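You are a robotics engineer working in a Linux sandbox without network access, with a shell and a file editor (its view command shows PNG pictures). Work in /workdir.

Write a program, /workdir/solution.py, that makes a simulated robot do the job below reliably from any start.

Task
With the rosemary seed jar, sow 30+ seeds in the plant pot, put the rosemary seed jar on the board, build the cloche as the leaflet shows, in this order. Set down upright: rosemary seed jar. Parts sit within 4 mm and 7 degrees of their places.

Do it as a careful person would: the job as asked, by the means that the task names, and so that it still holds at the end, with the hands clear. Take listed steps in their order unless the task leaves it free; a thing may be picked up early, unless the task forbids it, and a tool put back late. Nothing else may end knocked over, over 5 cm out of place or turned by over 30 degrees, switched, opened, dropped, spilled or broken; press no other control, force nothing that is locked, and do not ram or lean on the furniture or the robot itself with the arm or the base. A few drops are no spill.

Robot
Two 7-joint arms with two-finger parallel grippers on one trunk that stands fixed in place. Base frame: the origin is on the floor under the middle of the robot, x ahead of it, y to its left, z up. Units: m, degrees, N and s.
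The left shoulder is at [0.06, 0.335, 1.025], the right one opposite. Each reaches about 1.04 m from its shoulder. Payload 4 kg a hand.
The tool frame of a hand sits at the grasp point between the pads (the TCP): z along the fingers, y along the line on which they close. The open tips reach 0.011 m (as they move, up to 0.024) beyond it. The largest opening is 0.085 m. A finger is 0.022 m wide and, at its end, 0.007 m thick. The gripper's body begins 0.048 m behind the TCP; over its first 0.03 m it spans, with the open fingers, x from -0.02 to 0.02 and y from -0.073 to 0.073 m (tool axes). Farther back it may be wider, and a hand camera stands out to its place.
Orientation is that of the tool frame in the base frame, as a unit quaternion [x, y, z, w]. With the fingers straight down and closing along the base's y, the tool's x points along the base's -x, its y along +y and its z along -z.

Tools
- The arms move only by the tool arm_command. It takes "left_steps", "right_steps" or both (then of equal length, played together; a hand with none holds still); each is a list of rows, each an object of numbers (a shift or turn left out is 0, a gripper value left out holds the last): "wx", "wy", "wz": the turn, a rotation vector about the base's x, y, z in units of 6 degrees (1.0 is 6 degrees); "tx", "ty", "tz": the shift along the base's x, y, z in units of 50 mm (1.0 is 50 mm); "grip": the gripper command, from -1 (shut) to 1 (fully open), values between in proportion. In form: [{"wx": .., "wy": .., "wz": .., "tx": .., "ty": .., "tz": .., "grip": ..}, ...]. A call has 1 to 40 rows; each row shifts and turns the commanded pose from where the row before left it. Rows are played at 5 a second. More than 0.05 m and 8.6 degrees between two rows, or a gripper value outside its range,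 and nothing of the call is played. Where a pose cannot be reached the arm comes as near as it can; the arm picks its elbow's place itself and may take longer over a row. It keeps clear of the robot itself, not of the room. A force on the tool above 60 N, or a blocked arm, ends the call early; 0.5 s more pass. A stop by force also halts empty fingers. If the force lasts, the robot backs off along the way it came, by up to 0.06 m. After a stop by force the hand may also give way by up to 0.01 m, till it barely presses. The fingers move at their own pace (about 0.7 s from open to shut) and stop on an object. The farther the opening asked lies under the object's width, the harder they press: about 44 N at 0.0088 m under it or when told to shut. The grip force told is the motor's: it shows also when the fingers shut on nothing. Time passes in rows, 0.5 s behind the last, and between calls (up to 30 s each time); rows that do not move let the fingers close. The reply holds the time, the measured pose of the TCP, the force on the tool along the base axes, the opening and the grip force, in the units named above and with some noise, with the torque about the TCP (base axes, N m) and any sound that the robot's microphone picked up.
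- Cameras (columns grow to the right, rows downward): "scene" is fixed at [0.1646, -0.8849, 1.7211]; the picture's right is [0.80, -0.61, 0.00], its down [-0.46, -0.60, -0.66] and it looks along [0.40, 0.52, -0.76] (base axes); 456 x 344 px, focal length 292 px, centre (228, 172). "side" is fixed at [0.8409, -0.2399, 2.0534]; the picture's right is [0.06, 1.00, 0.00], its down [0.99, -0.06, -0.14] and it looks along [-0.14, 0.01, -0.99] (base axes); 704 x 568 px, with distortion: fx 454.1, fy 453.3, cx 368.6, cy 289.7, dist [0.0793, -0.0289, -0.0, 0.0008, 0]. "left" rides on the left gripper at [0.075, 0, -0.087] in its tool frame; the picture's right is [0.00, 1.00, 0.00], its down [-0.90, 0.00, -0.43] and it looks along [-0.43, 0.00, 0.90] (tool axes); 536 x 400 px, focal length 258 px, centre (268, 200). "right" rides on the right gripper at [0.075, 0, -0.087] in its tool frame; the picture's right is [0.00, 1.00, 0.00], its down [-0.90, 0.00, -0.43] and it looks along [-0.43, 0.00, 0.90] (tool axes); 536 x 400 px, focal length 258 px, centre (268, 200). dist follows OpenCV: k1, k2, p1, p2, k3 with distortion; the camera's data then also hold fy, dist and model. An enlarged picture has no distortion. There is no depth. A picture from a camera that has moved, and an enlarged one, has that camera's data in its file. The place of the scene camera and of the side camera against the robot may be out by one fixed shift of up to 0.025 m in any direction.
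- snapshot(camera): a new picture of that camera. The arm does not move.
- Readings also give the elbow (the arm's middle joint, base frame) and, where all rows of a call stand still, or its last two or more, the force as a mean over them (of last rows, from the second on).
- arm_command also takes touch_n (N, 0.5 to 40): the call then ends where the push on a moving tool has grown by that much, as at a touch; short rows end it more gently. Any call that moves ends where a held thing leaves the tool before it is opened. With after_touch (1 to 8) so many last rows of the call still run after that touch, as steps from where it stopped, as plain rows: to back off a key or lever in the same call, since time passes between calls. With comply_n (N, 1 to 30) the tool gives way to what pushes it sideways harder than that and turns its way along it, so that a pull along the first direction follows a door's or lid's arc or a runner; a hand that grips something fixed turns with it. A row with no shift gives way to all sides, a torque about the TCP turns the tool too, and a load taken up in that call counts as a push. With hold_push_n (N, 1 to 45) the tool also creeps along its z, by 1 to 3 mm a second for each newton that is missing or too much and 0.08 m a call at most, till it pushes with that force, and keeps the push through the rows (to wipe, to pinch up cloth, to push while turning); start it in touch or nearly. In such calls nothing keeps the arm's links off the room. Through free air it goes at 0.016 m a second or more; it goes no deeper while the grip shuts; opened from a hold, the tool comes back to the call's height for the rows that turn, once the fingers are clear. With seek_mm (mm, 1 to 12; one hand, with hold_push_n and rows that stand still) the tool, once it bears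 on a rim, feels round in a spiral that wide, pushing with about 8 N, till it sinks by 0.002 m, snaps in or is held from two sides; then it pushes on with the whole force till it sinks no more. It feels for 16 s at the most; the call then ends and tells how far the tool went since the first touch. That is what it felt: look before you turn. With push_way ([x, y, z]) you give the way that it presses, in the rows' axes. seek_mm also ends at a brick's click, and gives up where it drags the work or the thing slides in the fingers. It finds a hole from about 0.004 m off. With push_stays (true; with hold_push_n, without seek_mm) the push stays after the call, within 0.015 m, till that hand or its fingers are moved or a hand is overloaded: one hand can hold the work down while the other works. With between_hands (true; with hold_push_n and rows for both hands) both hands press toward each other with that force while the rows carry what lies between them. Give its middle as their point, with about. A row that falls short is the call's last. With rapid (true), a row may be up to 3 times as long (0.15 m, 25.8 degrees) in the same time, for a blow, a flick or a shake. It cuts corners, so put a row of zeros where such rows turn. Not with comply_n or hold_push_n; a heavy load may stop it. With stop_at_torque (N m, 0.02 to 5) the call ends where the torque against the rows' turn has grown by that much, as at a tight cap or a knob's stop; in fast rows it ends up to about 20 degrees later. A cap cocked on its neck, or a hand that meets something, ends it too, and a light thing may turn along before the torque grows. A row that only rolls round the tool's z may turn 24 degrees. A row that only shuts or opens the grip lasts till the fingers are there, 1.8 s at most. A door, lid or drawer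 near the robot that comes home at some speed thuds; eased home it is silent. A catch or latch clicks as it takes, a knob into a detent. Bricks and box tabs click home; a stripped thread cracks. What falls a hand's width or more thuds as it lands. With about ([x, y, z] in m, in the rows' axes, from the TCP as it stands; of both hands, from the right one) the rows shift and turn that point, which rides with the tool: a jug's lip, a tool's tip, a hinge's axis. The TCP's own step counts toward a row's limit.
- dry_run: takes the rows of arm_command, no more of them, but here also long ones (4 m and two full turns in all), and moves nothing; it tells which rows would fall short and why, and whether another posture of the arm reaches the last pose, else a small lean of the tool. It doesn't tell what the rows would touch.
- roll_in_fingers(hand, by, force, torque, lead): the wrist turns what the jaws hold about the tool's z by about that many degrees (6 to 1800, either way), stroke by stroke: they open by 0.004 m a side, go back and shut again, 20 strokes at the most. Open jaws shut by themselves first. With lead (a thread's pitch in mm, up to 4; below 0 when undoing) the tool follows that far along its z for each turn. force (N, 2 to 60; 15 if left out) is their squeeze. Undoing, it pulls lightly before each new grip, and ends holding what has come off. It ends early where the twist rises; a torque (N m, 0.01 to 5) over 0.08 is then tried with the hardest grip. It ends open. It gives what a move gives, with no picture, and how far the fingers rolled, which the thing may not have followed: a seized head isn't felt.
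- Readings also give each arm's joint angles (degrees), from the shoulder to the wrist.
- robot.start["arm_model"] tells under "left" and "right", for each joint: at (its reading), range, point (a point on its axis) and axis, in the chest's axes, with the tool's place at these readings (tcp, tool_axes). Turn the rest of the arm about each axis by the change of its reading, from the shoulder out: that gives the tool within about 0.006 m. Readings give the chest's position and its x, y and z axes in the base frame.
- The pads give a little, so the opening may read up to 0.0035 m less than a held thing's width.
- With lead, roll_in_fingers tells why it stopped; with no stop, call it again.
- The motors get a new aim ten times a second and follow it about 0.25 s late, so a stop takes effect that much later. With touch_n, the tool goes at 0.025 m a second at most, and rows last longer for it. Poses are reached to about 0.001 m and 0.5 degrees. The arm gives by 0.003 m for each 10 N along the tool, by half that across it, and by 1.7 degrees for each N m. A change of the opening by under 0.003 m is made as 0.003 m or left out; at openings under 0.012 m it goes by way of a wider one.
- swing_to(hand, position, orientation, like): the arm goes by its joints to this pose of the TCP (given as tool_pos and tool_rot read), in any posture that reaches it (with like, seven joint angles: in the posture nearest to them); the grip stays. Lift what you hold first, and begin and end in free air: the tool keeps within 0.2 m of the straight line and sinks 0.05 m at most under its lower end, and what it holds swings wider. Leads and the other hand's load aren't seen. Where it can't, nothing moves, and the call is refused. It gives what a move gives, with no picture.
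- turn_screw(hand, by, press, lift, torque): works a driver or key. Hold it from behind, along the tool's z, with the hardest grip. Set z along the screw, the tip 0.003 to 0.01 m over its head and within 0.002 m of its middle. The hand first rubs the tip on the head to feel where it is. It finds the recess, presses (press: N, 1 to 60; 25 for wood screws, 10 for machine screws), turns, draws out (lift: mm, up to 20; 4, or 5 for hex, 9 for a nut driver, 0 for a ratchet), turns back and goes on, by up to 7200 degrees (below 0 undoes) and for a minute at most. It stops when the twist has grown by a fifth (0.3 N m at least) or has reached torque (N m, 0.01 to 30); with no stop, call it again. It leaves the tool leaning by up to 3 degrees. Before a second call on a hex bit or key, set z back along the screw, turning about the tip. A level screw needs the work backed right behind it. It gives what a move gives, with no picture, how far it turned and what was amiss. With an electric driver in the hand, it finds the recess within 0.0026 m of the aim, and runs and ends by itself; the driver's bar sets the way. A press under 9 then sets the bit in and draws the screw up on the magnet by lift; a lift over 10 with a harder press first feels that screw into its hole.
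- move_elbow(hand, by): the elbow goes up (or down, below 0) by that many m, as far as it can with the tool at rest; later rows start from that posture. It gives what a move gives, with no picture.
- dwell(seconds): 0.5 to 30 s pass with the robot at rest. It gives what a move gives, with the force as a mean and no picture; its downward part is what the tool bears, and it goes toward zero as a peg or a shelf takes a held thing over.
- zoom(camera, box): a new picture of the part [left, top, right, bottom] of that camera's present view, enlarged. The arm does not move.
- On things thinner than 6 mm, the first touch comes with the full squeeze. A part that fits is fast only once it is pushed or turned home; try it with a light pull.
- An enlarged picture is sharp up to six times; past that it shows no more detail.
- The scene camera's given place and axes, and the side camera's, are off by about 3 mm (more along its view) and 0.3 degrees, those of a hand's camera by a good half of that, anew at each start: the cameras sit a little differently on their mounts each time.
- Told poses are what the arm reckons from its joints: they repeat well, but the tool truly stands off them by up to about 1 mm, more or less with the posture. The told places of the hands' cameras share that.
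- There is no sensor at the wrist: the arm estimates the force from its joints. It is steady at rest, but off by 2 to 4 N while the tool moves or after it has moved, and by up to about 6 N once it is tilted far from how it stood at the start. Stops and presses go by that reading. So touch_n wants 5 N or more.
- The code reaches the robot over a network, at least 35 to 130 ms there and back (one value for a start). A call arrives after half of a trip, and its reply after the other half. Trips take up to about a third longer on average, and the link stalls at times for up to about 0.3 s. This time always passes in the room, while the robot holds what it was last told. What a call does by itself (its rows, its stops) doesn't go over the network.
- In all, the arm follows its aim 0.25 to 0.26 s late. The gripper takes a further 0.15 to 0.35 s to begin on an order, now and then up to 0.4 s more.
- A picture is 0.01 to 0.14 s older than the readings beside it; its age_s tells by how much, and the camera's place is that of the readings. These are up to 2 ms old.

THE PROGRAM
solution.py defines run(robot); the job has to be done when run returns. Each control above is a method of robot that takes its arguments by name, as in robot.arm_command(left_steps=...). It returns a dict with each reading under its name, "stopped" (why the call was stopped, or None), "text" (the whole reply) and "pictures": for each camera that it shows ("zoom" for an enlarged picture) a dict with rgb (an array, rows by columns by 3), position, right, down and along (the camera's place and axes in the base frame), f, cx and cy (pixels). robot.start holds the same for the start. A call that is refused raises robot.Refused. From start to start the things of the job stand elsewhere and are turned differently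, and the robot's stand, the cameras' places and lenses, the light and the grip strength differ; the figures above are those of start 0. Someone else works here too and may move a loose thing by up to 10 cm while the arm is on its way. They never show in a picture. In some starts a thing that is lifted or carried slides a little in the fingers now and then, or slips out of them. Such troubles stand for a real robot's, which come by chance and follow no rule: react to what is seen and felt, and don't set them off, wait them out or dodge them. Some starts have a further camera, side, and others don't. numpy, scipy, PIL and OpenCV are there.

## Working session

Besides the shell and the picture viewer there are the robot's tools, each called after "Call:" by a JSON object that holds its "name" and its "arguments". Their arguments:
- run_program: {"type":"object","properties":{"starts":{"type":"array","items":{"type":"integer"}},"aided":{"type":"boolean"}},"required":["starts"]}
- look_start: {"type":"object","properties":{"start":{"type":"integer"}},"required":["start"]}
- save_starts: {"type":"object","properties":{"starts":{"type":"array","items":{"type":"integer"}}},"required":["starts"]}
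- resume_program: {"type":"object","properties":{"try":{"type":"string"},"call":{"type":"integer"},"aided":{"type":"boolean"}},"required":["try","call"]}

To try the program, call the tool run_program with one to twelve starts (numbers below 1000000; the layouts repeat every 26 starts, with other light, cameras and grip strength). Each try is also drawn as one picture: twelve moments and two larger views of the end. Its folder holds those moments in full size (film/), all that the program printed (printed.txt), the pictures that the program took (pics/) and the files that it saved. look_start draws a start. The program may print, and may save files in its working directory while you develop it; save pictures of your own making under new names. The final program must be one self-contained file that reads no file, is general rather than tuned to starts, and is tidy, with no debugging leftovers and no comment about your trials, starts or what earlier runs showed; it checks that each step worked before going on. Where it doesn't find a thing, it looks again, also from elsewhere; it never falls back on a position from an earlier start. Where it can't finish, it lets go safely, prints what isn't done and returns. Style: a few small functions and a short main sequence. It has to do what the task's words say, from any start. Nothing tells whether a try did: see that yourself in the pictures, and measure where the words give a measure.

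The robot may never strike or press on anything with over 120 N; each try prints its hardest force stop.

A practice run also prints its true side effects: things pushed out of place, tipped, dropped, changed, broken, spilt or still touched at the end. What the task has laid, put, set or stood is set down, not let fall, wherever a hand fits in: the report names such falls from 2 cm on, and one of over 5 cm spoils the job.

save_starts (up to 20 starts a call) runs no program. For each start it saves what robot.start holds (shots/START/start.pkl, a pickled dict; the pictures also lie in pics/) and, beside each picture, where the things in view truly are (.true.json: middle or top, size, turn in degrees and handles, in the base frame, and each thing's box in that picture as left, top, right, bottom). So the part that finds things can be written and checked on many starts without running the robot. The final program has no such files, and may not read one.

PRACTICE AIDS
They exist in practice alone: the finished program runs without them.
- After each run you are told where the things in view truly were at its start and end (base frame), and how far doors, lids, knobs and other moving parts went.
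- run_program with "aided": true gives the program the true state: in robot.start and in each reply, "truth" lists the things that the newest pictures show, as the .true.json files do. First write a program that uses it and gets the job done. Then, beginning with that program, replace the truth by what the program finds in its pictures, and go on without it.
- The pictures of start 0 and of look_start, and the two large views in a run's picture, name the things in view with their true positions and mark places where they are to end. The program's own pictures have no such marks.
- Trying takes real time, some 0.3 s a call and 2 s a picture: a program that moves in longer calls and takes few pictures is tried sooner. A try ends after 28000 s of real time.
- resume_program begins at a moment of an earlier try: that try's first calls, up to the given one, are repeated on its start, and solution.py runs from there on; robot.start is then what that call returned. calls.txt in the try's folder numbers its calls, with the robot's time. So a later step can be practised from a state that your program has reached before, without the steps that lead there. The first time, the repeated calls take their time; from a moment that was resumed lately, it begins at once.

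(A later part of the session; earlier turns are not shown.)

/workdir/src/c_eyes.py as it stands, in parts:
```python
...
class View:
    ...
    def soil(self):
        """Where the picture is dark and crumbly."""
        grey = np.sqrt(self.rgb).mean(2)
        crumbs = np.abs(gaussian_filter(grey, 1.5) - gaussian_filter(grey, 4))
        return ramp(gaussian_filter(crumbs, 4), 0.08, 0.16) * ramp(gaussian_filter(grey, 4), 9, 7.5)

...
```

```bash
        return map_coordinates(self.layer(name, blur), [at[..., 1], at[..., 0]], order=int(blur < 2))


def turns(poses):
    """The rotations of poses, each given as foot, tilt as a level rotation vector, and yaw."""
    return (Rot.from_rotvec(poses[..., 3:] * [1, 1, 0], degrees=True)
            * Rot.from_rotvec(poses[..., 3:] * Z, degrees=True))


def placing(view, look, poses):
    """For each pose, the look's axes and its foot in the camera's frame."""
    if look.round:
        poses = np.c_[poses[:, :5], bearing(view.eye - poses[:, :3])]
    return (view.axes @ turns(poses).as_matrix()).transpose(0, 2, 1), view.local(poses[:, None, :3])


def outline_at(view, look, axes, feet):
    """The outline's points in the camera's frame, and their normals in the picture as complex numbers."""
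    points, wire = look.outline[:, :3] @ axes + feet, look.outline[:, 6:]
    normals = np.cross(points, look.outline[:, 3:6] @ axes)
    square = (normals ** 2).sum(-1, keepdims=True)
    return (points + normals * wire / np.sqrt(np.maximum(square - wire ** 2, 1e-5)),
            normals[..., 0] + 1j * normals[..., 1] + 1e-12)


def match(view, look, poses, blur=0):
    """For each pose, the share of the outline that lies on edges plus how well the colours agree."""
    axes, feet = placing(view, look, poses)
    points, normals = outline_at(view, look, axes, feet)
    score = (view.sample('edges', points, blur) * normals.conj() / normals).real.mean(1)
    for colour, weight, spots in look.patches:
        score += weight * view.sample(colour, spots @ axes + feet, blur).mean(1)
    return score


def fit(view, look, pose, reach):
    """The best pose near a guess, and its score: a grid search, then differential evolution.

    Each row of reach is the largest change of the pose in one way; going that far costs a little.
    """
    size = np.radians(np.linalg.norm(look.outline[:, :3], axis=1).max())
    spans, step = np.linalg.norm(reach * [1, 1, 1, size, size, size], axis=1), 0.001
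    while np.prod(2 * np.ceil(spans / step) + 1) > 20000:
        step *= 1.2
    counts = np.ceil(spans / step)
    tries = np.array(list(itertools.product(*[np.arange(-n, n + 1) / n for n in counts])))
    blur, random = 0.4 * step * view.f / max(0.1, view.local(pose[:3])[2]), np.random.default_rng(0)
    for shrink in 0.78 ** np.arange(20):
        scores = match(view, look, pose + tries @ reach, min(8, int(blur * shrink)))
        order = np.argsort(0.02 * (tries ** 2).sum(1) - scores)
        elite = tries[order[:40]]
        a, b, c = random.choice(elite, (3, 400))
        tries = np.vstack([elite, a + 0.6 * (b - c) + 0.3 * shrink * random.normal(size=a.shape) / counts]).clip(-1, 1)
    return pose + elite[0] @ reach, scores[order[0]]


def ways(level=0.0, up=0.0, yaw=0.0, tilt=0.0, pivot=0.0):
    """The reach of a fit along the base's axes; it tilts about a point `pivot` above the foot."""
    sizes = np.array([level, level, up, tilt, tilt, yaw])
    reach = np.diag(sizes)
    reach[3, 1], reach[4, 0] = np.radians(tilt) * pivot, -np.radians(tilt) * pivot
    return reach[sizes > 0]


class Camera:
    """A hand's camera; the pads in its first picture tell where on the hand it really sits."""

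    def __init__(self, arm):
        self.arm, self.first, self.to_tool = arm, arm.robot.start['pictures'][arm.hand], arm.rot.inv()
        self.size = np.array(self.first['rgb'].shape[1::-1])
        told = self.to_tool.apply(self.first['position'] - arm.pos)
        pads, score = fit(View(self.first, told, self.to_tool), LOOKS['pads'], np.zeros(6), ways(0.006, 0.008))
        self.mount = told - pads[:3] * (score > LOOKS['pads'].least)

    @property
    def eye(self):
        return self.arm.pos + self.arm.rot.apply(self.mount)

    def enlarge(self, low, high):
        reply = self.arm.robot.zoom(camera=self.arm.hand, box=np.r_[low, high].astype(int).tolist())
        return View(reply['pictures']['zoom'], self.eye)

    def whole(self):
        """The whole view, put together from its four quarters enlarged."""
        half = self.size // 2
        rows = [[self.enlarge(half * (x, y), half * (x + 1, y + 1)) for x in (0, 1)] for y in (0, 1)]
        view = rows[0][0]
        view.rgb = np.vstack([np.hstack([tile.rgb for tile in row]) for row in rows])
        return view

    def close_up(self, look, poses):
        """A picture that holds the look at all these poses, and the part of the look that is in view."""
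        lens = View(self.first, self.eye, self.arm.rot * self.to_tool)
        points = outline_at(lens, look, *placing(lens, look, poses))[0]
        at = lens.pixels(points)
        inside = ((at[0] > 0) & (at[0] < self.size)).all(1)
        if inside.mean() < 0.3:
            return None, None
        at = at[:, inside].reshape(-1, 2).clip(0, self.size)
        shares = 1 / 6, lens.f * 0.08 / np.median(points[..., 2]) / self.size[1], *(1.15 * np.ptp(at, axis=0) / self.size)
        box = self.size * min(1, max(shares))
        low = ((at.min(0) + at.max(0) - box) / 2).clip(0, self.size - box)
        return self.enlarge(low, low + box), look._replace(outline=look.outline[inside])

    def measure(self, name, foot, reach, yaw=0.0, axis=Z):
        """The pose of a look near a guess, or None where it isn't there."""
        guess = np.r_[foot, np.degrees(np.cross(Z, axis))[:2], yaw]
        view, look = self.close_up(LOOKS[name], guess + np.vstack([0 * guess, reach, -reach]))
        if view is None:
            return None
        pose, score = fit(view, look, guess, reach)
        return pose if score > look.least else None
''')
E
cat > src/d_paths.py <<'E'


# ---------------------------------------------------------------- the bench and the ways over it

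YAWS = range(-60, 61, 12)


class Bench:
    """The arms, and where the foot of each thing was last seen and how it was turned."""

    def __init__(self, robot):
        self.arms = [Arm(robot, 'left'), Arm(robot, 'right')]
        self.at, self.yaw = {}, {}

    def other(self, arm):
        return self.arms[arm is self.arms[0]]

    def cylinders(self, *left_out):
        """What the arms keep clear of: the things, the robot's trunk and the leaflet's side of the table."""
        rows = [(*p[:2], radius, p[2] + top) for name, p in self.at.items() if name not in left_out
                for radius, top in SHAPES.get(name, [])]
        rows += [(0, 0, 0.05, 2.0)] + [(0.06, y, 0.12, 0.89) for y in (-0.35, -0.12, 0.12, 0.35)]
        if 'holder' in self.at:
            ends = [self.at['holder'] + s * 0.048 * heading(self.yaw['holder'] + 90) for s in (1, -1)]
            rows += [(x, y, 0.028, z + 0.03) for x, y, z in ends]
        if 'board' in self.at:
            x, y = self.at['board'][:2]
            rows += [(x + dx, y - dy, 0.05, 1.07) for dx in (-0.06, 0, 0.06) for dy in np.arange(0.356, 0.7, 0.1)]
        return np.array(rows)

    def height_over(self, name, start, end):
        """Lowest height of a thing's foot that clears all that stands between two places."""
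        cylinders = self.cylinders(name)
        line = np.linspace(start[:2], end[:2], 40)
        gaps = np.linalg.norm(line[:, None] - cylinders[:, :2], axis=-1).min(0) - cylinders[:, 2]
        return cylinders[gaps < SHAPES[name][0][0] + 0.02, 3].max(initial=BOARD) + 0.015

    def outward(self, name):
        """From the dish's middle toward a rod's socket."""
        return heading(self.yaw['dish']) * (1 if name == 'thermometer' else -1)

    def seat(self, name):
        """Where a part's foot is to end."""
        base, height = SEATS[name]
        return self.at[base] + height * Z + (SOCKET_RADIUS * self.outward(name) if name in RODS else 0)

    def free_spots(self):
        """The places on the board with most room around them."""
        cylinders, yaw = self.cylinders('jar'), self.yaw['board']
        spots = np.array([self.at['board'] + u * heading(yaw) + v * heading(yaw + 90)
                          for u in np.arange(-0.24, 0.245, 0.015) for v in np.arange(-0.06, 0.065, 0.02)])
        room = (np.linalg.norm(spots[:, None, :2] - cylinders[:, :2], axis=-1) - cylinders[:, 2]).min(1)
        return spots[room > 0.75 * room.max()]


def tcp_for(name, foot, rot):
    return foot + GRIPS[name].height * Z - rot.apply(GRIPS[name].reach * Z)


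def leaving(pos, rot, back):
    """From a pose back along the fingers, then up."""
    away = pos - back * rot.apply(Z)
    return [(pos, rot), (away, rot), (at_height(away, max(away[2] + 0.01, HIGH)), rot)]


def yaws_for(name, yaw):
    """The stake is flat, so the fingers have to be in line with its slot."""
    return [yaw % 180 - 90] if name == 'stake' else YAWS


def fetch_leg(bench, name, lean):
    """From high up to a stand-off, on to the grasp, and up with the thing."""
    grip, foot, paths = GRIPS[name], bench.at[name], []
    lifted = at_height(foot, bench.height_over(name, foot, bench.seat(name)))
    for yaw in yaws_for(name, bench.yaw['holder']):
        rot = attitude(yaw, lean, grip.roll)
        paths.append(leaving(tcp_for(name, foot, rot), rot, grip.standoff)[::-1] + [(tcp_for(name, lifted, rot), rot)])
    return Leg(paths, bench.cylinders(name), grip.opening)


def place_leg(bench, name, lean):
    """Across to above the seat, down, and away."""
    grip, paths = GRIPS[name], []
    seats = bench.free_spots() if name == 'jar' else [bench.seat(name)]
    for yaw, seat in itertools.product(yaws_for(name, bench.yaw['dish']), seats):
        rot, above = attitude(yaw, lean, grip.roll), at_height(seat, bench.height_over(name, bench.at[name], seat))
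        paths.append([(tcp_for(name, above, rot), rot)] + leaving(tcp_for(name, seat, rot), rot, 0.07))
    return Leg(paths, bench.cylinders(name, *['pot'] * (name in RODS)), grip.opening)


def pour_leg(bench):
    """The jar's mouth stays over the pot's middle and sinks while the hand rolls, and back."""
    grip, paths = GRIPS['jar'], []
    mouth = attitude(0, grip.leans[0], 180).inv().apply((0.086 - grip.height) * Z)
    for yaw, way in itertools.product(YAWS, (1, -1)):
        path = []
        for roll in np.linspace(0, 160, 11):
            rot = attitude(yaw, np.interp(roll, (0, 90, 160), (grip.leans[0], 76, 93)), 180 + way * roll)
            above = np.interp(roll, (0, 90, 125, 150), (0.15, 0.09, 0.062, 0.052))
            path.append((bench.at['pot'] + (0.085 + above) * Z - rot.apply(mouth), rot))
        paths.append(path + path[-2::-1])
    return Leg(paths, bench.cylinders('jar', 'pot'), 0.04)


def plans_for(bench, name):
    """The legs that take a thing to its seat, for each lean of the hand."""
    for lean in GRIPS[name].leans:
        pouring = [pour_leg(bench)] if name == 'jar' else []
        yield [fetch_leg(bench, name, lean), *pouring, place_leg(bench, name, lean)]


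def pose_plan(bench, pos, rot):
    return [Leg([[(np.array(pos), rot)]], bench.cylinders(), 0.085)]


def rise(arm):
    if arm.pos[2] < HIGH - 0.02:
        arm.move(at_height(arm.pos, HIGH))


def park(bench, arm):
    """Out of the way at its own side, with its camera on the board."""
    spot = (0.32, 0.56 * arm.side, 1.25)
    if np.linalg.norm(arm.pos - spot) > 0.02:
        rise(arm)
        _, posture, path = best_way(arm, pose_plan(bench, spot, attitude(-50 * arm.side, 58, 180)), swing=True)
        arm.swing(*path[0], posture)


def begin(bench, plans):
    """Swings an arm to the start of the first easy plan, or else of the easiest; the other arm parks."""
    options = []
    for legs in plans:
        options += [(*best_way(arm, legs, swing=True), arm) for arm in bench.arms]
        cost, posture, path, arm = min(options, key=lambda option: option[0])
        if cost < 5:
            break
    if cost > 200:
        raise Trouble('no arm has a clear way')
    park(bench, bench.other(arm))
    rise(arm)
    arm.swing(*path[0], posture)
    return arm, path
E
cat > src/e_steps.py <<'E'


# ---------------------------------------------------------------- finding the things

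LOOKOUTS = [(0.45, 0.0), (0.60, 0.0), (0.36, 0.0), (0.50, 0.22), (0.50, -0.22)]
REACHES = {'board': ways(0.1, 0, 10), 'holder': ways(0.016, 0.004, 8), 'thermometer': ways(0.014),
           'stake': ways(0.008, 0, 4)}


def locate(bench, arm, name, guess=None):
    """Looks for a thing near a guess, or near where it was last seen, and notes where it is."""
    guess = bench.at[name] if guess is None else guess
    pose = arm.camera.measure(name, guess, REACHES.get(name, ways(0.012, 0.007)), bench.yaw.get(name, 0))
    if pose is None:
        return False
    bench.at[name] = pose[:3]
    if not LOOKS[name].round:
        bench.yaw[name] = pose[5]
    if name == 'holder':
        bench.at['stake'] = pose[:3] - ROD_OFFSET * heading(pose[5] + 90) + HOLDER_FLOOR * Z
        bench.at['thermometer'][2] = bench.at['stake'][2]
    return True


def search(bench, arm, view, name):
    """Tries the likeliest places of a wide picture in enlarged ones."""
    height = bench.at[name][2] if name in bench.at else BOARD + {'thermometer': HOLDER_FLOOR, 'jar': -0.005, 'pot': -0.005}.get(name, 0)
    grid = np.array([(x, y, height, 0, 0, 0) for x in np.arange(0.42, 1.12, 0.004) for y in np.arange(-0.55, 0.65, 0.004)])
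    scores = np.concatenate([match(view, LOOKS[name], part, 2) for part in np.array_split(grid, 10)])
    for _ in range(4):
        best = grid[np.argmax(scores), :3]
        if locate(bench, arm, name, best):
            return True
        scores[np.linalg.norm(grid[:, :3] - best, axis=1) < 0.03] = -np.inf
    return False


def find(bench, arm, view, name):
    """The dish's sockets tell how it and the board are turned; the thermometer leads to the holder."""
    if name == 'board':
        if 'dish' not in bench.yaw:
            return False
        bench.yaw.setdefault('board', bench.yaw['dish'])
        return locate(bench, arm, 'board', at_height(bench.at['dish'], BOARD))
    if name == 'stake':
        if 'board' not in bench.yaw or not search(bench, arm, view, 'thermometer'):
            return False
        across = heading(bench.yaw.setdefault('holder', bench.yaw['board']) + 90)
        return locate(bench, arm, 'holder', bench.at['thermometer'] - ROD_OFFSET * across - HOLDER_FLOOR * Z)
    if not search(bench, arm, view, name):
        return False
    if name == 'dish':
        pose = arm.camera.measure('sockets', bench.at['dish'], ways(0.002, 0, 180))
        if pose is None:
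            return False
        bench.yaw['dish'] = pose[5]
    return True


def lookouts(bench, places=LOOKOUTS):
    """Brings an arm to one place above the table after another."""
    for x, y in places:
        yield begin(bench, [pose_plan(bench, (x, y, 1.28), attitude(0, 36, 180))])[0]


def survey(bench, names):
    for arm in lookouts(bench):
        view = arm.camera.whole()
        names = [name for name in names if not find(bench, arm, view, name)]
        if not names:
            return
    raise Trouble('not found standing: ' + ', '.join(names))


def count_seeds(bench, arm):
    """The number of seeds that show on the soil, by the area of their colour."""
    if not locate(bench, arm, 'pot'):
        return 0
    view, _ = arm.camera.close_up(LOOKS['held pot'], np.r_[bench.at['pot'], 0, 0, 0][None])
    pitch = 0.0003
    grid = np.array(list(itertools.product(np.arange(-0.04, 0.04, pitch), repeat=2)))
    soil = bench.at['pot'] + np.insert(grid[np.linalg.norm(grid, axis=1) < 0.038], 2, 0.078, axis=1)
    return view.sample('seed', view.local(soil)).sum() * pitch ** 2 / SEED_AREA


# ---------------------------------------------------------------- taking and carrying

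PLAY = {'jar': ways(0.007, 0.010, tilt=10, pivot=0.06), 'pot': ways(0.007, 0.008, tilt=8, pivot=0.082),
        'stake': ways(0.001, 0, tilt=7, pivot=0.114), 'thermometer': ways(0.001, 0.005, tilt=10, pivot=0.114),
        'dome': ways(0.005, 0.008, tilt=7, pivot=0.18), 'plug': ways(0.006, 0.007)}


def inspect(arm):
    """Measures how the held thing lies in the fingers."""
    name = arm.load.name
    look = 'held ' + name if 'held ' + name in LOOKS else name
    for _ in range(2):
        pose = arm.camera.measure(look, arm.foot, PLAY[name], bearing(arm.rot.apply(Y)), arm.rot.apply(arm.load.axis))
        if pose is not None:
            return arm.hold(name, pose[:3], turns(pose).apply(Z))
    raise Setback(f'the {name} is not in the fingers')


def carry(arm, poses, **speed):
    """Moves with a load; where the robot stops for a slip, goes on only if the load is still there."""
    for pose in poses:
        for _ in range(4):
            stopped = arm.follow([pose], **speed)
            if not stopped:
                break
            arm.wait(0.7)
            inspect(arm)
        if stopped:
            raise Setback(stopped)


def close_in(bench, arm, name, path):
    """Goes to the grasp in short moves, and looks before each that the thing is still there."""
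    grip, rot = GRIPS[name], path[0][1]
    landmark = 'holder' if name == 'stake' else name
    arm.grip(grip.opening)
    if grip.roll and not locate(bench, arm, landmark):
        raise Setback(f'the {name} was moved')
    for share in (1, 0.65, 0.3, 0):
        stopped = arm.move(tcp_for(name, bench.at[name], rot) - share * grip.standoff * rot.apply(Z), rot,
                           step=0.03 if share == 1 else 0.012)
        if stopped or not locate(bench, arm, landmark):
            arm.shift((share - 1) * grip.standoff * rot.apply(Z), step=0.012)
            raise Setback(stopped or f'the {name} was moved')
    arm.move(tcp_for(name, bench.at[name], rot), step=0.004)


def fetch(bench, name):
    """Takes a thing and lifts it a little; gives the arm and the lean of its hand."""
    arm, path = begin(bench, plans_for(bench, name))
    close_in(bench, arm, name, path)
    arm.grip(GRIPS[name].squeeze)
    arm.wait(0.8)
    arm.hold(name, bench.at[name], Z)
    carry(arm, [(arm.aim[0] + (0.04 if name in RODS else 0.018) * Z, arm.aim[1])], step=0.008)
    inspect(arm)
    return arm, np.degrees(np.arccos(-path[0][1].apply(Z)[2]))


def pose_for(arm, foot, rot=None, axis=Z):
    """The pose of the TCP, turned as little as can be from rot, that has the load's foot and axis as given."""
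    rot = arm.aim[1] if rot is None else rot
    rot = Rot.align_vectors([axis], [rot.apply(arm.load.axis)])[0] * rot
    return foot - rot.apply(arm.load.foot), rot


def cross_over(bench, arm, foot, rot, axis=Z):
    """Carries the load upright to a place, high enough for all that stands between."""
    height = max(foot[2], arm.foot[2], bench.height_over(arm.load.name, arm.foot, foot))
    carry(arm, [pose_for(arm, at_height(arm.foot, height))], step=0.015, turn=3)
    carry(arm, [pose_for(arm, at_height(foot, height), rot, axis), pose_for(arm, foot, rot, axis)], step=0.018, turn=3)
    inspect(arm)


def bring_over(bench, arm, lean, aside=0.0, axis=Z):
    """Carries the load to above its seat; gives the seat."""
    name = arm.load.name
    _, _, path = best_way(arm, [place_leg(bench, name, lean)], swing=False)
    above, seat = (pos - tcp_for(name, 0 * Z, rot) for pos, rot in path[:2])
    cross_over(bench, arm, above + aside, path[0][1], axis)
    return seat


def line_up(arm, foot, axis=Z):
    """Sets the load's foot and axis, and takes up what the arm falls short."""
    carry(arm, [pose_for(arm, foot, axis=axis)], step=0.008, turn=2)
    for _ in range(3):
        if apart(arm.foot, foot) > 0.0003:
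            arm.shift(foot - arm.foot)


def lower(arm, height, step=0.002, touch=6):
    """Straight down till the load's foot is at that height; tells whether it met something before."""
    return bool(arm.shift((height - arm.foot[2]) * Z, step=step, touch_n=touch))


def release(bench, arm):
    name, foot = arm.load.name, arm.foot
    arm.grip(GRIPS[name].opening)
    arm.load, bench.at[name] = None, foot
    away = arm.rot.apply(-Z) if GRIPS[name].roll else Z
    arm.shift((0.08 if GRIPS[name].roll else 0.04) * away, step=0.012)


def let_go(bench):
    """Puts what a hand holds back where it was taken, and lifts the hands."""
    for arm in bench.arms:
        if arm.load:
            home = bench.at[arm.load.name]
            try:
                inspect(arm)
                cross_over(bench, arm, home + 0.04 * Z, None)
                line_up(arm, home + 0.035 * Z)
                lower(arm, home[2] - 0.003)
            except Setback as setback:
                print(setback)
            release(bench, arm)
            bench.at = dict(bench.at)
        rise(arm)


# ---------------------------------------------------------------- the steps

def pour(bench, arm, lean):
    _, _, path = best_way(arm, [pour_leg(bench), place_leg(bench, 'jar', lean)], swing=False)
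    pos, rot = path[0]
    carry(arm, [(at_height(arm.aim[0], pos[2]), arm.aim[1]), (pos, rot)])
    inspect(arm)
    carry(arm, path[1:6])
    watch(bench, arm, 'pot')
    arm.follow(path[6:9])
    arm.follow(path[9:12], turn=3)
    arm.wait(1.0)
    carry(arm, path[12:], turn=8)
    inspect(arm)


def watch(bench, arm, name):
    pass


def set_jar(bench, arm, lean):
    pour(bench, arm, lean)
    spot = bring_over(bench, arm, lean)
    line_up(arm, spot + 0.012 * Z)
    inspect(arm)
    line_up(arm, spot + 0.008 * Z)
    lower(arm, spot[2] - 0.006)


def set_pot(bench, arm, lean):
    seat = bring_over(bench, arm, lean)
    line_up(arm, seat + 0.016 * Z)
    inspect(arm)
    watch(bench, arm, 'dish')
    line_up(arm, seat + 0.014 * Z)
    lower(arm, seat[2] - 0.003, step=0.0015)


def sight_socket(bench, arm):
    """The middle of the top of the socket that the held rod is for."""
    name = arm.load.name
    expected = bench.seat(name) + (SOCKET_TOP - DISH_FLOOR) * Z
    pose = arm.camera.measure(name + ' socket', expected, ways(0.005, 0, 3 * (name == 'stake')), bench.yaw['dish'])
    if pose is None:
        raise Setback(f'the socket for the {name} is not where it was')
    return pose[:3]


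def set_rod(bench, arm, lean):
    """The rod passes the pot's rim a little to the outside; where it misses, the touch tells its tip's height."""
    name = arm.load.name
    out = bench.outward(name)
    axis = Z + 0.04 * out * (name == 'thermometer')
    seat = bring_over(bench, arm, lean, 0.004 * out, axis)
    line_up(arm, seat + 0.04 * Z + 0.003 * out, axis)
    for _ in range(5):
        inspect(arm)
        socket = sight_socket(bench, arm)
        line_up(arm, socket + 0.004 * Z, axis)
        if not lower(arm, socket[2] - 0.015) or arm.foot[2] < socket[2] - 0.008:
            return
        arm.hold(name, at_height(arm.foot, socket[2]), arm.rot.apply(arm.load.axis))
        arm.shift(0.016 * Z, step=0.004)
    raise Setback(f'the {name} does not go into its socket')


def set_dome(bench, arm, lean):
    above = bring_over(bench, arm, lean)
    for _ in range(3):
        if not locate(bench, arm, 'dish'):
            raise Setback('the dish is not where it was')
        seat = bench.seat('dome')
        line_up(arm, seat + 0.128 * Z)
        if not lower(arm, seat[2] + 0.03, step=0.005):
            inspect(arm)
            line_up(arm, seat + 0.024 * Z)
            lower(arm, seat[2] - 0.006, step=0.003)
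            if arm.foot[2] < seat[2] + 0.004:
                return
        arm.shift((seat[2] + 0.13 - arm.foot[2]) * Z, step=0.01)
        inspect(arm)
    raise Setback('the dome does not go down')


def set_plug(bench, arm, lean):
    bring_over(bench, arm, lean)
    for _ in range(3):
        if not locate(bench, arm, 'dome'):
            raise Setback('the dome is not where it was')
        seat = bench.seat('plug')
        line_up(arm, seat + 0.016 * Z)
        lower(arm, seat[2] - 0.02, touch=40)
        if arm.foot[2] < seat[2] + 0.003:
            return
        arm.shift(0.02 * Z, step=0.004)
        inspect(arm)
    raise Setback('the plug does not go in')


SETTERS = {'jar': set_jar, 'pot': set_pot, 'stake': set_rod, 'thermometer': set_rod, 'dome': set_dome, 'plug': set_plug}


def sits(bench, arm, name):
    """Whether the thing is seen standing in its place."""
    seat = at_height(bench.at[name], bench.at['board'][2]) if name == 'jar' else bench.seat(name)
    bench.yaw['stake'] = bench.yaw['dish']
    if not locate(bench, arm, name, seat):
        return False
    return apart(bench.at[name], seat) < (0.012 if name in RODS else 0.006) and abs(bench.at[name][2] - seat[2]) < 0.004


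def put(bench, name):
    """Takes a thing to its place; after a setback, looks around and starts over."""
    for _ in range(4):
        try:
            arm, lean = fetch(bench, name)
            SETTERS[name](bench, arm, lean)
            release(bench, arm)
            if sits(bench, arm, name) or any(sits(bench, arm, name) for arm in lookouts(bench, LOOKOUTS[:2])):
                return
            print(f'The {name} does not sit in its place.')
        except Setback as setback:
            print(f'Setback: {setback}.')
            let_go(bench)
        survey(bench, [SEATS[name][0], name] + ['pot'] * (name == 'jar'))
    raise Trouble(f'the {name} could not be put in its place')


def sow(bench):
    for _ in range(2):
        put(bench, 'jar')
        if any(count_seeds(bench, arm) >= SEEDS_WANTED for arm in lookouts(bench, LOOKOUTS[1::-1])):
            return
    raise Trouble('too few seeds show in the pot')


def run(robot):
    bench = Bench(robot)
    to_do = list(GRIPS)
    try:
        survey(bench, ['dish', 'board', 'stake', 'dome', 'plug', 'jar', 'pot'])
        while to_do:
            if to_do[0] == 'jar':
                sow(bench)
            else:
                put(bench, to_do[0])
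            to_do.pop(0)
        print('Done: the seeds are sown, the jar is on the board and the cloche is built.')
    except (Trouble, robot.Refused) as trouble:
        print(f'Stopped: {trouble}. Not done: {", ".join(to_do)}.')
    let_go(bench)
E
cat > src/y_dev.py <<'E'


# ======================= development hooks
import pickle, time, builtins, traceback
NAMES={'rosemary seed jar':'jar','plant pot':'pot','cloche dish':'dish','plant stake':'stake','stem thermometer':'thermometer','clear dome':'dome','vent plug':'plug','stake holder':'holder','cloche leaflet':'leaflet','cloche board':'board'}
D=dict(n=0,T={},last={},t=0,pic=None,score=0,calls=0,bench=None,rel=None)
def log(*a):
    with open('log.txt','a') as f: builtins.print(f"{D['t']:5.0f} c{D['calls']}",*a,file=f)
def print(*a): log('PRINT',*a); builtins.print(*a)
def mm(v): return '['+' '.join('%.1f'%(1000*x) for x in v)+']'
class Spy:
    def __init__(s,r): s.r=r; s.start=r.start; s.Refused=r.Refused
    def __getattr__(s,k):
        def call(**a):
            D['calls']+=1
            try: r=getattr(s.r,k)(**a)
            except s.r.Refused as e: log('REFUSED',k,e); raise
            D['t']=r.get('t',D['t'])
            if k=='zoom':
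                D['pic']=r['pictures']['zoom']; D['T']={NAMES[t['name']]:t for t in r.get('truth') or [] if t['name'] in NAMES and 'centre' in t}
                held=[a.load.name for a in D['bench'].arms if a.load] if D['bench'] else []
                for t in r.get('truth') or []:
                    if 'centre' not in t: continue
                    n=NAMES.get(t['name'],t['name']); o=D['last'].get(n)
                    if n not in held and o and np.linalg.norm(np.subtract(t['centre'],o['centre']))>0.0025: log('MOVED',n,mm(np.subtract(t['centre'],o['centre'])),'yaw',t['yaw']-o['yaw'],'tilt',t['tilt'])
                    D['last'][n]=None if n in held else t
            elif r['stopped'] or 'out of reach' in r['text'] or 'sound' in r['text']:
                h='left' if 'left_steps' in a or a.get('hand')=='left' else 'right'
                extra=[l[:90] for l in r['text'].split('\n') if not l.startswith(('t:','left_','right_','chest','left joints','right joints','truth','stopped'))]
                log('stop:',str(r['stopped'])[:60],'F',r[h+'_wrist_force'],'w',r[h+'_width'],extra)
            return r
        return call
_fit=fit
def fit(view,look,pose,reach):
    p,s=_fit(view,look,pose,reach); D['fit']=(p,s,match(view,look._replace(patches=[]),p[None])[0],pose); return p,s
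def truth_for(name,pose):
    T=D['T']; ax=turns(pose).apply(Z); base=name.replace('held ','')
    if name.endswith('socket') and 'dish' in T:
        d=T['dish']; return pose[:3]-np.r_[d['centre'][:2],d['foot_top_z'][0]+SOCKET_TOP]-SOCKET_RADIUS*heading(d['yaw'])*(1 if name[0]=='t' else -1),d
    if name=='sockets': base='dish'
    if name=='board' and 'board' not in T: base='dish'
    if base not in T: return None,None
    t=T[base]; h=(t['foot_top_z'][1]-t['foot_top_z'][0])/2
    return np.r_[(pose[:3]+h*ax-t['centre'])[:2],pose[2]-t['foot_top_z'][name=='board' and base=='board']],t
_measure=Camera.measure
def measure(self,name,foot,reach,yaw=0.0,axis=Z):
    D['fit']=None; r=_measure(self,name,foot,reach,yaw,axis); arm=self.arm
    if D['fit'] is None: log('  see',name,'out of view'); return r
    p,s,o,guess=D['fit']; e,t=truth_for(name,p); D['n']+=1; tag='%03d_%s'%(D['n'],name.replace(' ','-'))
    held=bool(arm.load and arm.load.name==name.replace('held ',''))
    cv2.imwrite(tag+'.png',D['pic']['rgb'][:,:,::-1])
    pickle.dump(dict({k:v for k,v in D['pic'].items() if k!='rgb'},name=name,eye=self.eye,guess=guess,reach=reach,pose=p,score=s,outline=o,truth=D['T'],err=e,held=held,tcp=arm.pos,quat=arm.rot.as_quat(),ok=r is not None,ctx=D.get('ctx'),load=arm.load and arm.load.name),open(tag+'.pkl','wb'))
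    x=''
    if e is not None:
        x='err '+mm(e)
        if not LOOKS[name].round: x+=' dyaw %.1f'%((p[5]-t['yaw']+90)%180-90)
        if held: x+=' tilt %.1f/%s'%(np.hypot(*p[3:5]),t['tilt'])
    log('  see' if r is not None else '  NOT',tag,'%.2f(%.2f)'%(s,o),'d',mm(p[:3]-guess[:3]),x,'w %.1f'%(1000*arm.read('width')) if held else '')
    return r
Camera.measure=measure
_whole=Camera.whole
def whole(self):
    v=_whole(self); D['n']+=1; tag='%03d_whole'%D['n']; cv2.imwrite(tag+'.png',v.rgb[:,:,::-1].astype(np.uint8))
    pickle.dump(dict(name='whole',eye=v.eye,f=v.f,cx=v.centre[0]+0.5,cy=v.centre[1]+0.5,right=v.axes[0],down=v.axes[1],along=v.axes[2],truth=D['T']),open(tag+'.pkl','wb')); return v
Camera.whole=whole
def traced(f,show=None):
    def g(*a,**k):
        old=D.get('ctx'); D['ctx']=f.__name__
        try: r=f(*a,**k)
        finally: D['ctx']=old
        if show: log(f.__name__,show(r,*a))
        return r
    return g
def desc(r):
    e=r.as_euler('ZYZ',degrees=True); return f'y{e[0]:.0f} l{180-e[1]:.0f}'
_best=best_way
def best_way(arm,legs,swing):
    r=_best(arm,legs,swing); D.setdefault('costs',[]).append(arm.hand[0]+'%.0f'%r[0]); return r
begin=traced(begin,lambda r,*a:(r[0].hand,desc(r[1][0][1]),D.pop('costs')))
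bring_over=traced(bring_over,lambda r,b,arm,*a:(desc(arm.rot),D.pop('costs')))
lower=traced(lower,lambda r,arm,h,*a:(r,'foot %.4f aim %.4f'%(arm.foot[2],h),arm.read('wrist_force').tolist()))
count_seeds=traced(count_seeds,lambda r,*a:'%.0f'%r)
sits=traced(sits,lambda r,b,arm,n:(n,bool(r)))
search,close_in,inspect=traced(search),traced(close_in),traced(inspect)
_watch=watch
def watch(bench,arm,name):
    D['ctx']='watch_own'; arm.camera.measure(name,bench.at[name],ways(0.012,0.004))
    D['ctx']='watch'; bench.other(arm).camera.measure(name,bench.at[name],ways(0.012,0.004)); D['ctx']=None
    return _watch(bench,arm,name)
_Bench=Bench
def Bench(robot):
    D['bench']=_Bench(robot); return D['bench']
_run=run
def run(robot):
    try: _run(Spy(robot))
    except Exception: print('EXC',traceback.format_exc()[-900:])
    L=D['last']
    if L.get('dish'):
        d=L['dish']; c=np.array(d['centre'])
        for n,u in(('pot',0),('stake',-1),('thermometer',1),('dome',0),('plug',0)):
            if L.get(n): log('END',n,mm((L[n]['centre']-c-u*SOCKET_RADIUS*heading(d['yaw']))[:2]),'z %.0f'%(1000*(L[n]['foot_top_z'][0]-d['foot_top_z'][0]-SEATS[n][1]-DISH_FLOOR*(n=='plug'))),'tilt',L[n]['tilt'])
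E
cat > build.sh <<'E'
cd /workdir; cat src/a_base.py src/b_arm.py src/c_eyes.py src/d_paths.py src/e_steps.py > w/clean.py
if [ "$1" = clean ]; then cp w/clean.py solution.py; else cat w/clean.py src/y_dev.py > solution.py; fi
python -c "import ast;ast.parse(open('solution.py').read())"; wc -l w/clean.py
E
sh build.sh; cd w; cat > t5.py <<'E'
import sys,time; sys.path[:0]=['/workdir/w','/workdir']
exec(open('/workdir/w/clean.py').read())
from data import *
d=layout(0)[0]; b=Bench(R(d)) if 0 else None
from world import R
t=time.time(); b=Bench(R(d)); print([a.camera.mount for a in b.arms],time.time()-t)
for a in b.arms:
    c,q,p=best_way(a,pose_plan(b,(0.32,0.56*a.side,1.25),attitude(-50*a.side,58,180)),True); print(c,np.degrees(q).round())
    c,q,p=best_way(a,pose_plan(b,(0.45,0,1.28),attitude(0,36,180)),True); print(c,np.degrees(q).round())
for c in pics('tile_potz','018*')+pics('pot_nearz','018*')+pics('pot_at','018*')+pics('survey2','018*'):
    v=View(c,c['position']); m=v.soil(); g=np.sqrt(v.rgb).mean(2); cr=gaussian_filter(np.abs(gaussian_filter(g,1.5)-gaussian_filter(g,4)),4)
    u=v.pixels(v.local(c['W']['pot']+ring(0.02,0.075,16)[:,:3])).astype(int); print(c['tag'],m[u[:,1],u[:,0]].mean(),np.sort(cr[u[:,1],u[:,0]])[[1,8]],g[u[:,1],u[:,0]].mean())
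E
python t5.py
```

```text
1022 w/clean.py
[array([ 0.071641  ,  0.00096683, -0.08421899]), array([ 0.07734109,  0.00215904, -0.0896411 ])] 0.3688232898712158
0.934426052424959 [-119.   41.  -88.   73.  -17.   97.   81.]
0.15573972157711705 [105.  24.  85.  62.  -8.  82. -29.]
0.5003585038665838 [ 58. -48.  78.  76.  -9.  95.  72.]
0.19623982754024627 [ 41.  14. -25.  59.  38.  90. -58.]
018_start0/010_tile_potz 1.0 [0.28233275 0.39109236] 4.0221477
018_start2/010_tile_potz 1.0 [0.30070102 0.3616442 ] 3.8669975
018_start0/039_pot_nearz 1.0 [0.31869367 0.47932258] 3.271229
018_start2/039_pot_nearz 1.0 [0.3654918  0.49850255] 3.408166
018_start0/042_pot_at 1.0 [0.32547334 0.47609326] 4.435801
018_start2/042_pot_at 1.0 [0.424629   0.54545933] 4.9368153
018_start0/008_survey2 0.9723809 [0.14424145 0.23764166] 3.7880924
018_start2/008_survey2 1.0 [0.23002928 0.2652541 ] 4.9509354
```

```bash
cd /workdir && sed -i 's/ramp(gaussian_filter(crumbs, 4), 0.08, 0.16)/ramp(gaussian_filter(crumbs, 4), 0.1, 0.2)/' src/c_eyes.py && sh build.sh
```

```text
1022 w/clean.py
```

Call:
{"name": "run_program", "arguments": {"starts": [0,21], "aided": true}}

```text
start 0: the program ran to its end; ended at 533 s after 368 calls; force stops 0; side effects: none; picture: runs/019_start0/film.png
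truly, at the start (base frame, m): rosemary seed jar middle [0.697, 0.279, 0.843], turned -76.0 degrees; plant pot middle [0.924, -0.106, 0.846], turned 79.0 degrees; board top [0.656, -0.09, 0.808], turned -92.0 degrees; cloche dish middle [0.656, -0.09, 0.826], turned -92.0 degrees; plant stake middle [0.618, 0.144, 0.869], turned -92.0 degrees; stem thermometer middle [0.711, 0.146, 0.869], turned -92.0 degrees; clear dome middle [0.65, -0.285, 0.901], turned -92.0 degrees; vent plug middle [0.711, 0.058, 0.82], turned -92.0 degrees; stake holder middle [0.663, 0.145, 0.823], turned -92.0 degrees; cloche board middle [0.656, -0.09, 0.804], turned -92.0 degrees
truly, at the end (base frame, m): rosemary seed jar middle [0.601, 0.033, 0.851], turned -99.0 degrees; plant pot middle [0.656, -0.091, 0.878], turned 87.0 degrees; board top [0.656, -0.09, 0.808], turned -92.0 degrees; cloche dish middle [0.656, -0.091, 0.826], turned -92.0 degrees; plant stake middle [0.658, -0.031, 0.872], turned -92.0 degrees; stem thermometer middle [0.652, -0.152, 0.872], turned -135.0 degrees; clear dome middle [0.652, -0.283, 0.901], turned -30.0 degrees; vent plug middle [0.711, 0.058, 0.82], turned -92.0 degrees
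truly, parts that move: seed drawer slides from 0 (shut) to 300 (open) mm: 0 at the start, 0 to 0 on the way, 0 at the end; kitchen scale tare button slides from 0 (shut) to 2 (open) mm: -0 at the start, -0 to -0 on the way, -0 at the end; label drawer slides from 0 (shut) to 300 (open) mm: 0 at the start, 0 to 0 on the way, 0 at the end; mister nozzle turns from 0 (shut) to 90 (open) degrees: 90 at the start, 90 to 90 on the way, 90 at the end; mister trigger turns from 0 (shut) to 20 (open) degrees: -0 at the start, -0 to -0 on the way, -0 at the end
Setback: the dish is not where it was.
Setback: the dish is not where it was.
Setback: the dish is not where it was.
Setback: the dish is not where it was.
Stopped: the dome could not be put in its place. Not done: dome, plug.

start 21: the program ran to its end; ended at 279 s after 194 calls; force stops 0; side effects: spilled 20 ml or g; something was spilt; picture: runs/019_start21/film.png
truly, at the start (base frame, m): rosemary seed jar middle [0.651, 0.405, 0.843], turned -90.0 degrees; plant pot middle [0.882, -0.076, 0.846], turned -137.0 degrees; board top [0.617, 0.039, 0.808], turned 87.0 degrees; cloche dish middle [0.617, 0.039, 0.826], turned 87.0 degrees; plant stake middle [0.65, -0.2, 0.869], turned 87.0 degrees; stem thermometer middle [0.563, -0.196, 0.869], turned 87.0 degrees; clear dome middle [0.626, 0.234, 0.901], turned 87.0 degrees; vent plug middle [0.56, -0.108, 0.82], turned 87.0 degrees; stake holder middle [0.606, -0.195, 0.823], turned 87.0 degrees; cloche board middle [0.617, 0.039, 0.804], turned 87.0 degrees; wooden dibber middle [0.785, 0.351, 0.813], turned 82.0 degrees
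truly, at the end (base frame, m): rosemary seed jar middle [0.65, -0.096, 0.851], turned -90.0 degrees; plant pot middle [0.649, 0.04, 0.877], turned -165.0 degrees; board top [0.617, 0.039, 0.808], turned 87.0 degrees; cloche dish middle [0.632, 0.04, 0.826], turned 84.0 degrees; plant stake middle [0.651, -0.2, 0.869], turned 87.0 degrees; stem thermometer middle [0.563, -0.196, 0.869], turned 87.0 degrees; clear dome middle [0.637, 0.213, 0.901], turned 67.0 degrees; vent plug middle [0.56, -0.108, 0.82], turned 87.0 degrees
truly, parts that move: seed drawer slides from 0 (shut) to 300 (open) mm: 0 at the start, 0 to 0 on the way, 0 at the end; kitchen scale tare button slides from 0 (shut) to 2 (open) mm: -0 at the start, -0 to -0 on the way, -0 at the end; label drawer slides from 0 (shut) to 300 (open) mm: 0 at the start, 0 to 0 on the way, 0 at the end; mister nozzle turns from 0 (shut) to 90 (open) degrees: 90 at the start, 90 to 90 on the way, 90 at the end; mister trigger turns from 0 (shut) to 20 (open) degrees: -0 at the start, -0 to -0 on the way, -0 at the end
The pot does not sit in its place.
The pot does not sit in its place.
Setback: the pot was moved.
Setback: the pot was moved.
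Stopped: the pot could not be put in its place. Not done: pot, stake, thermometer, dome, plug.
```

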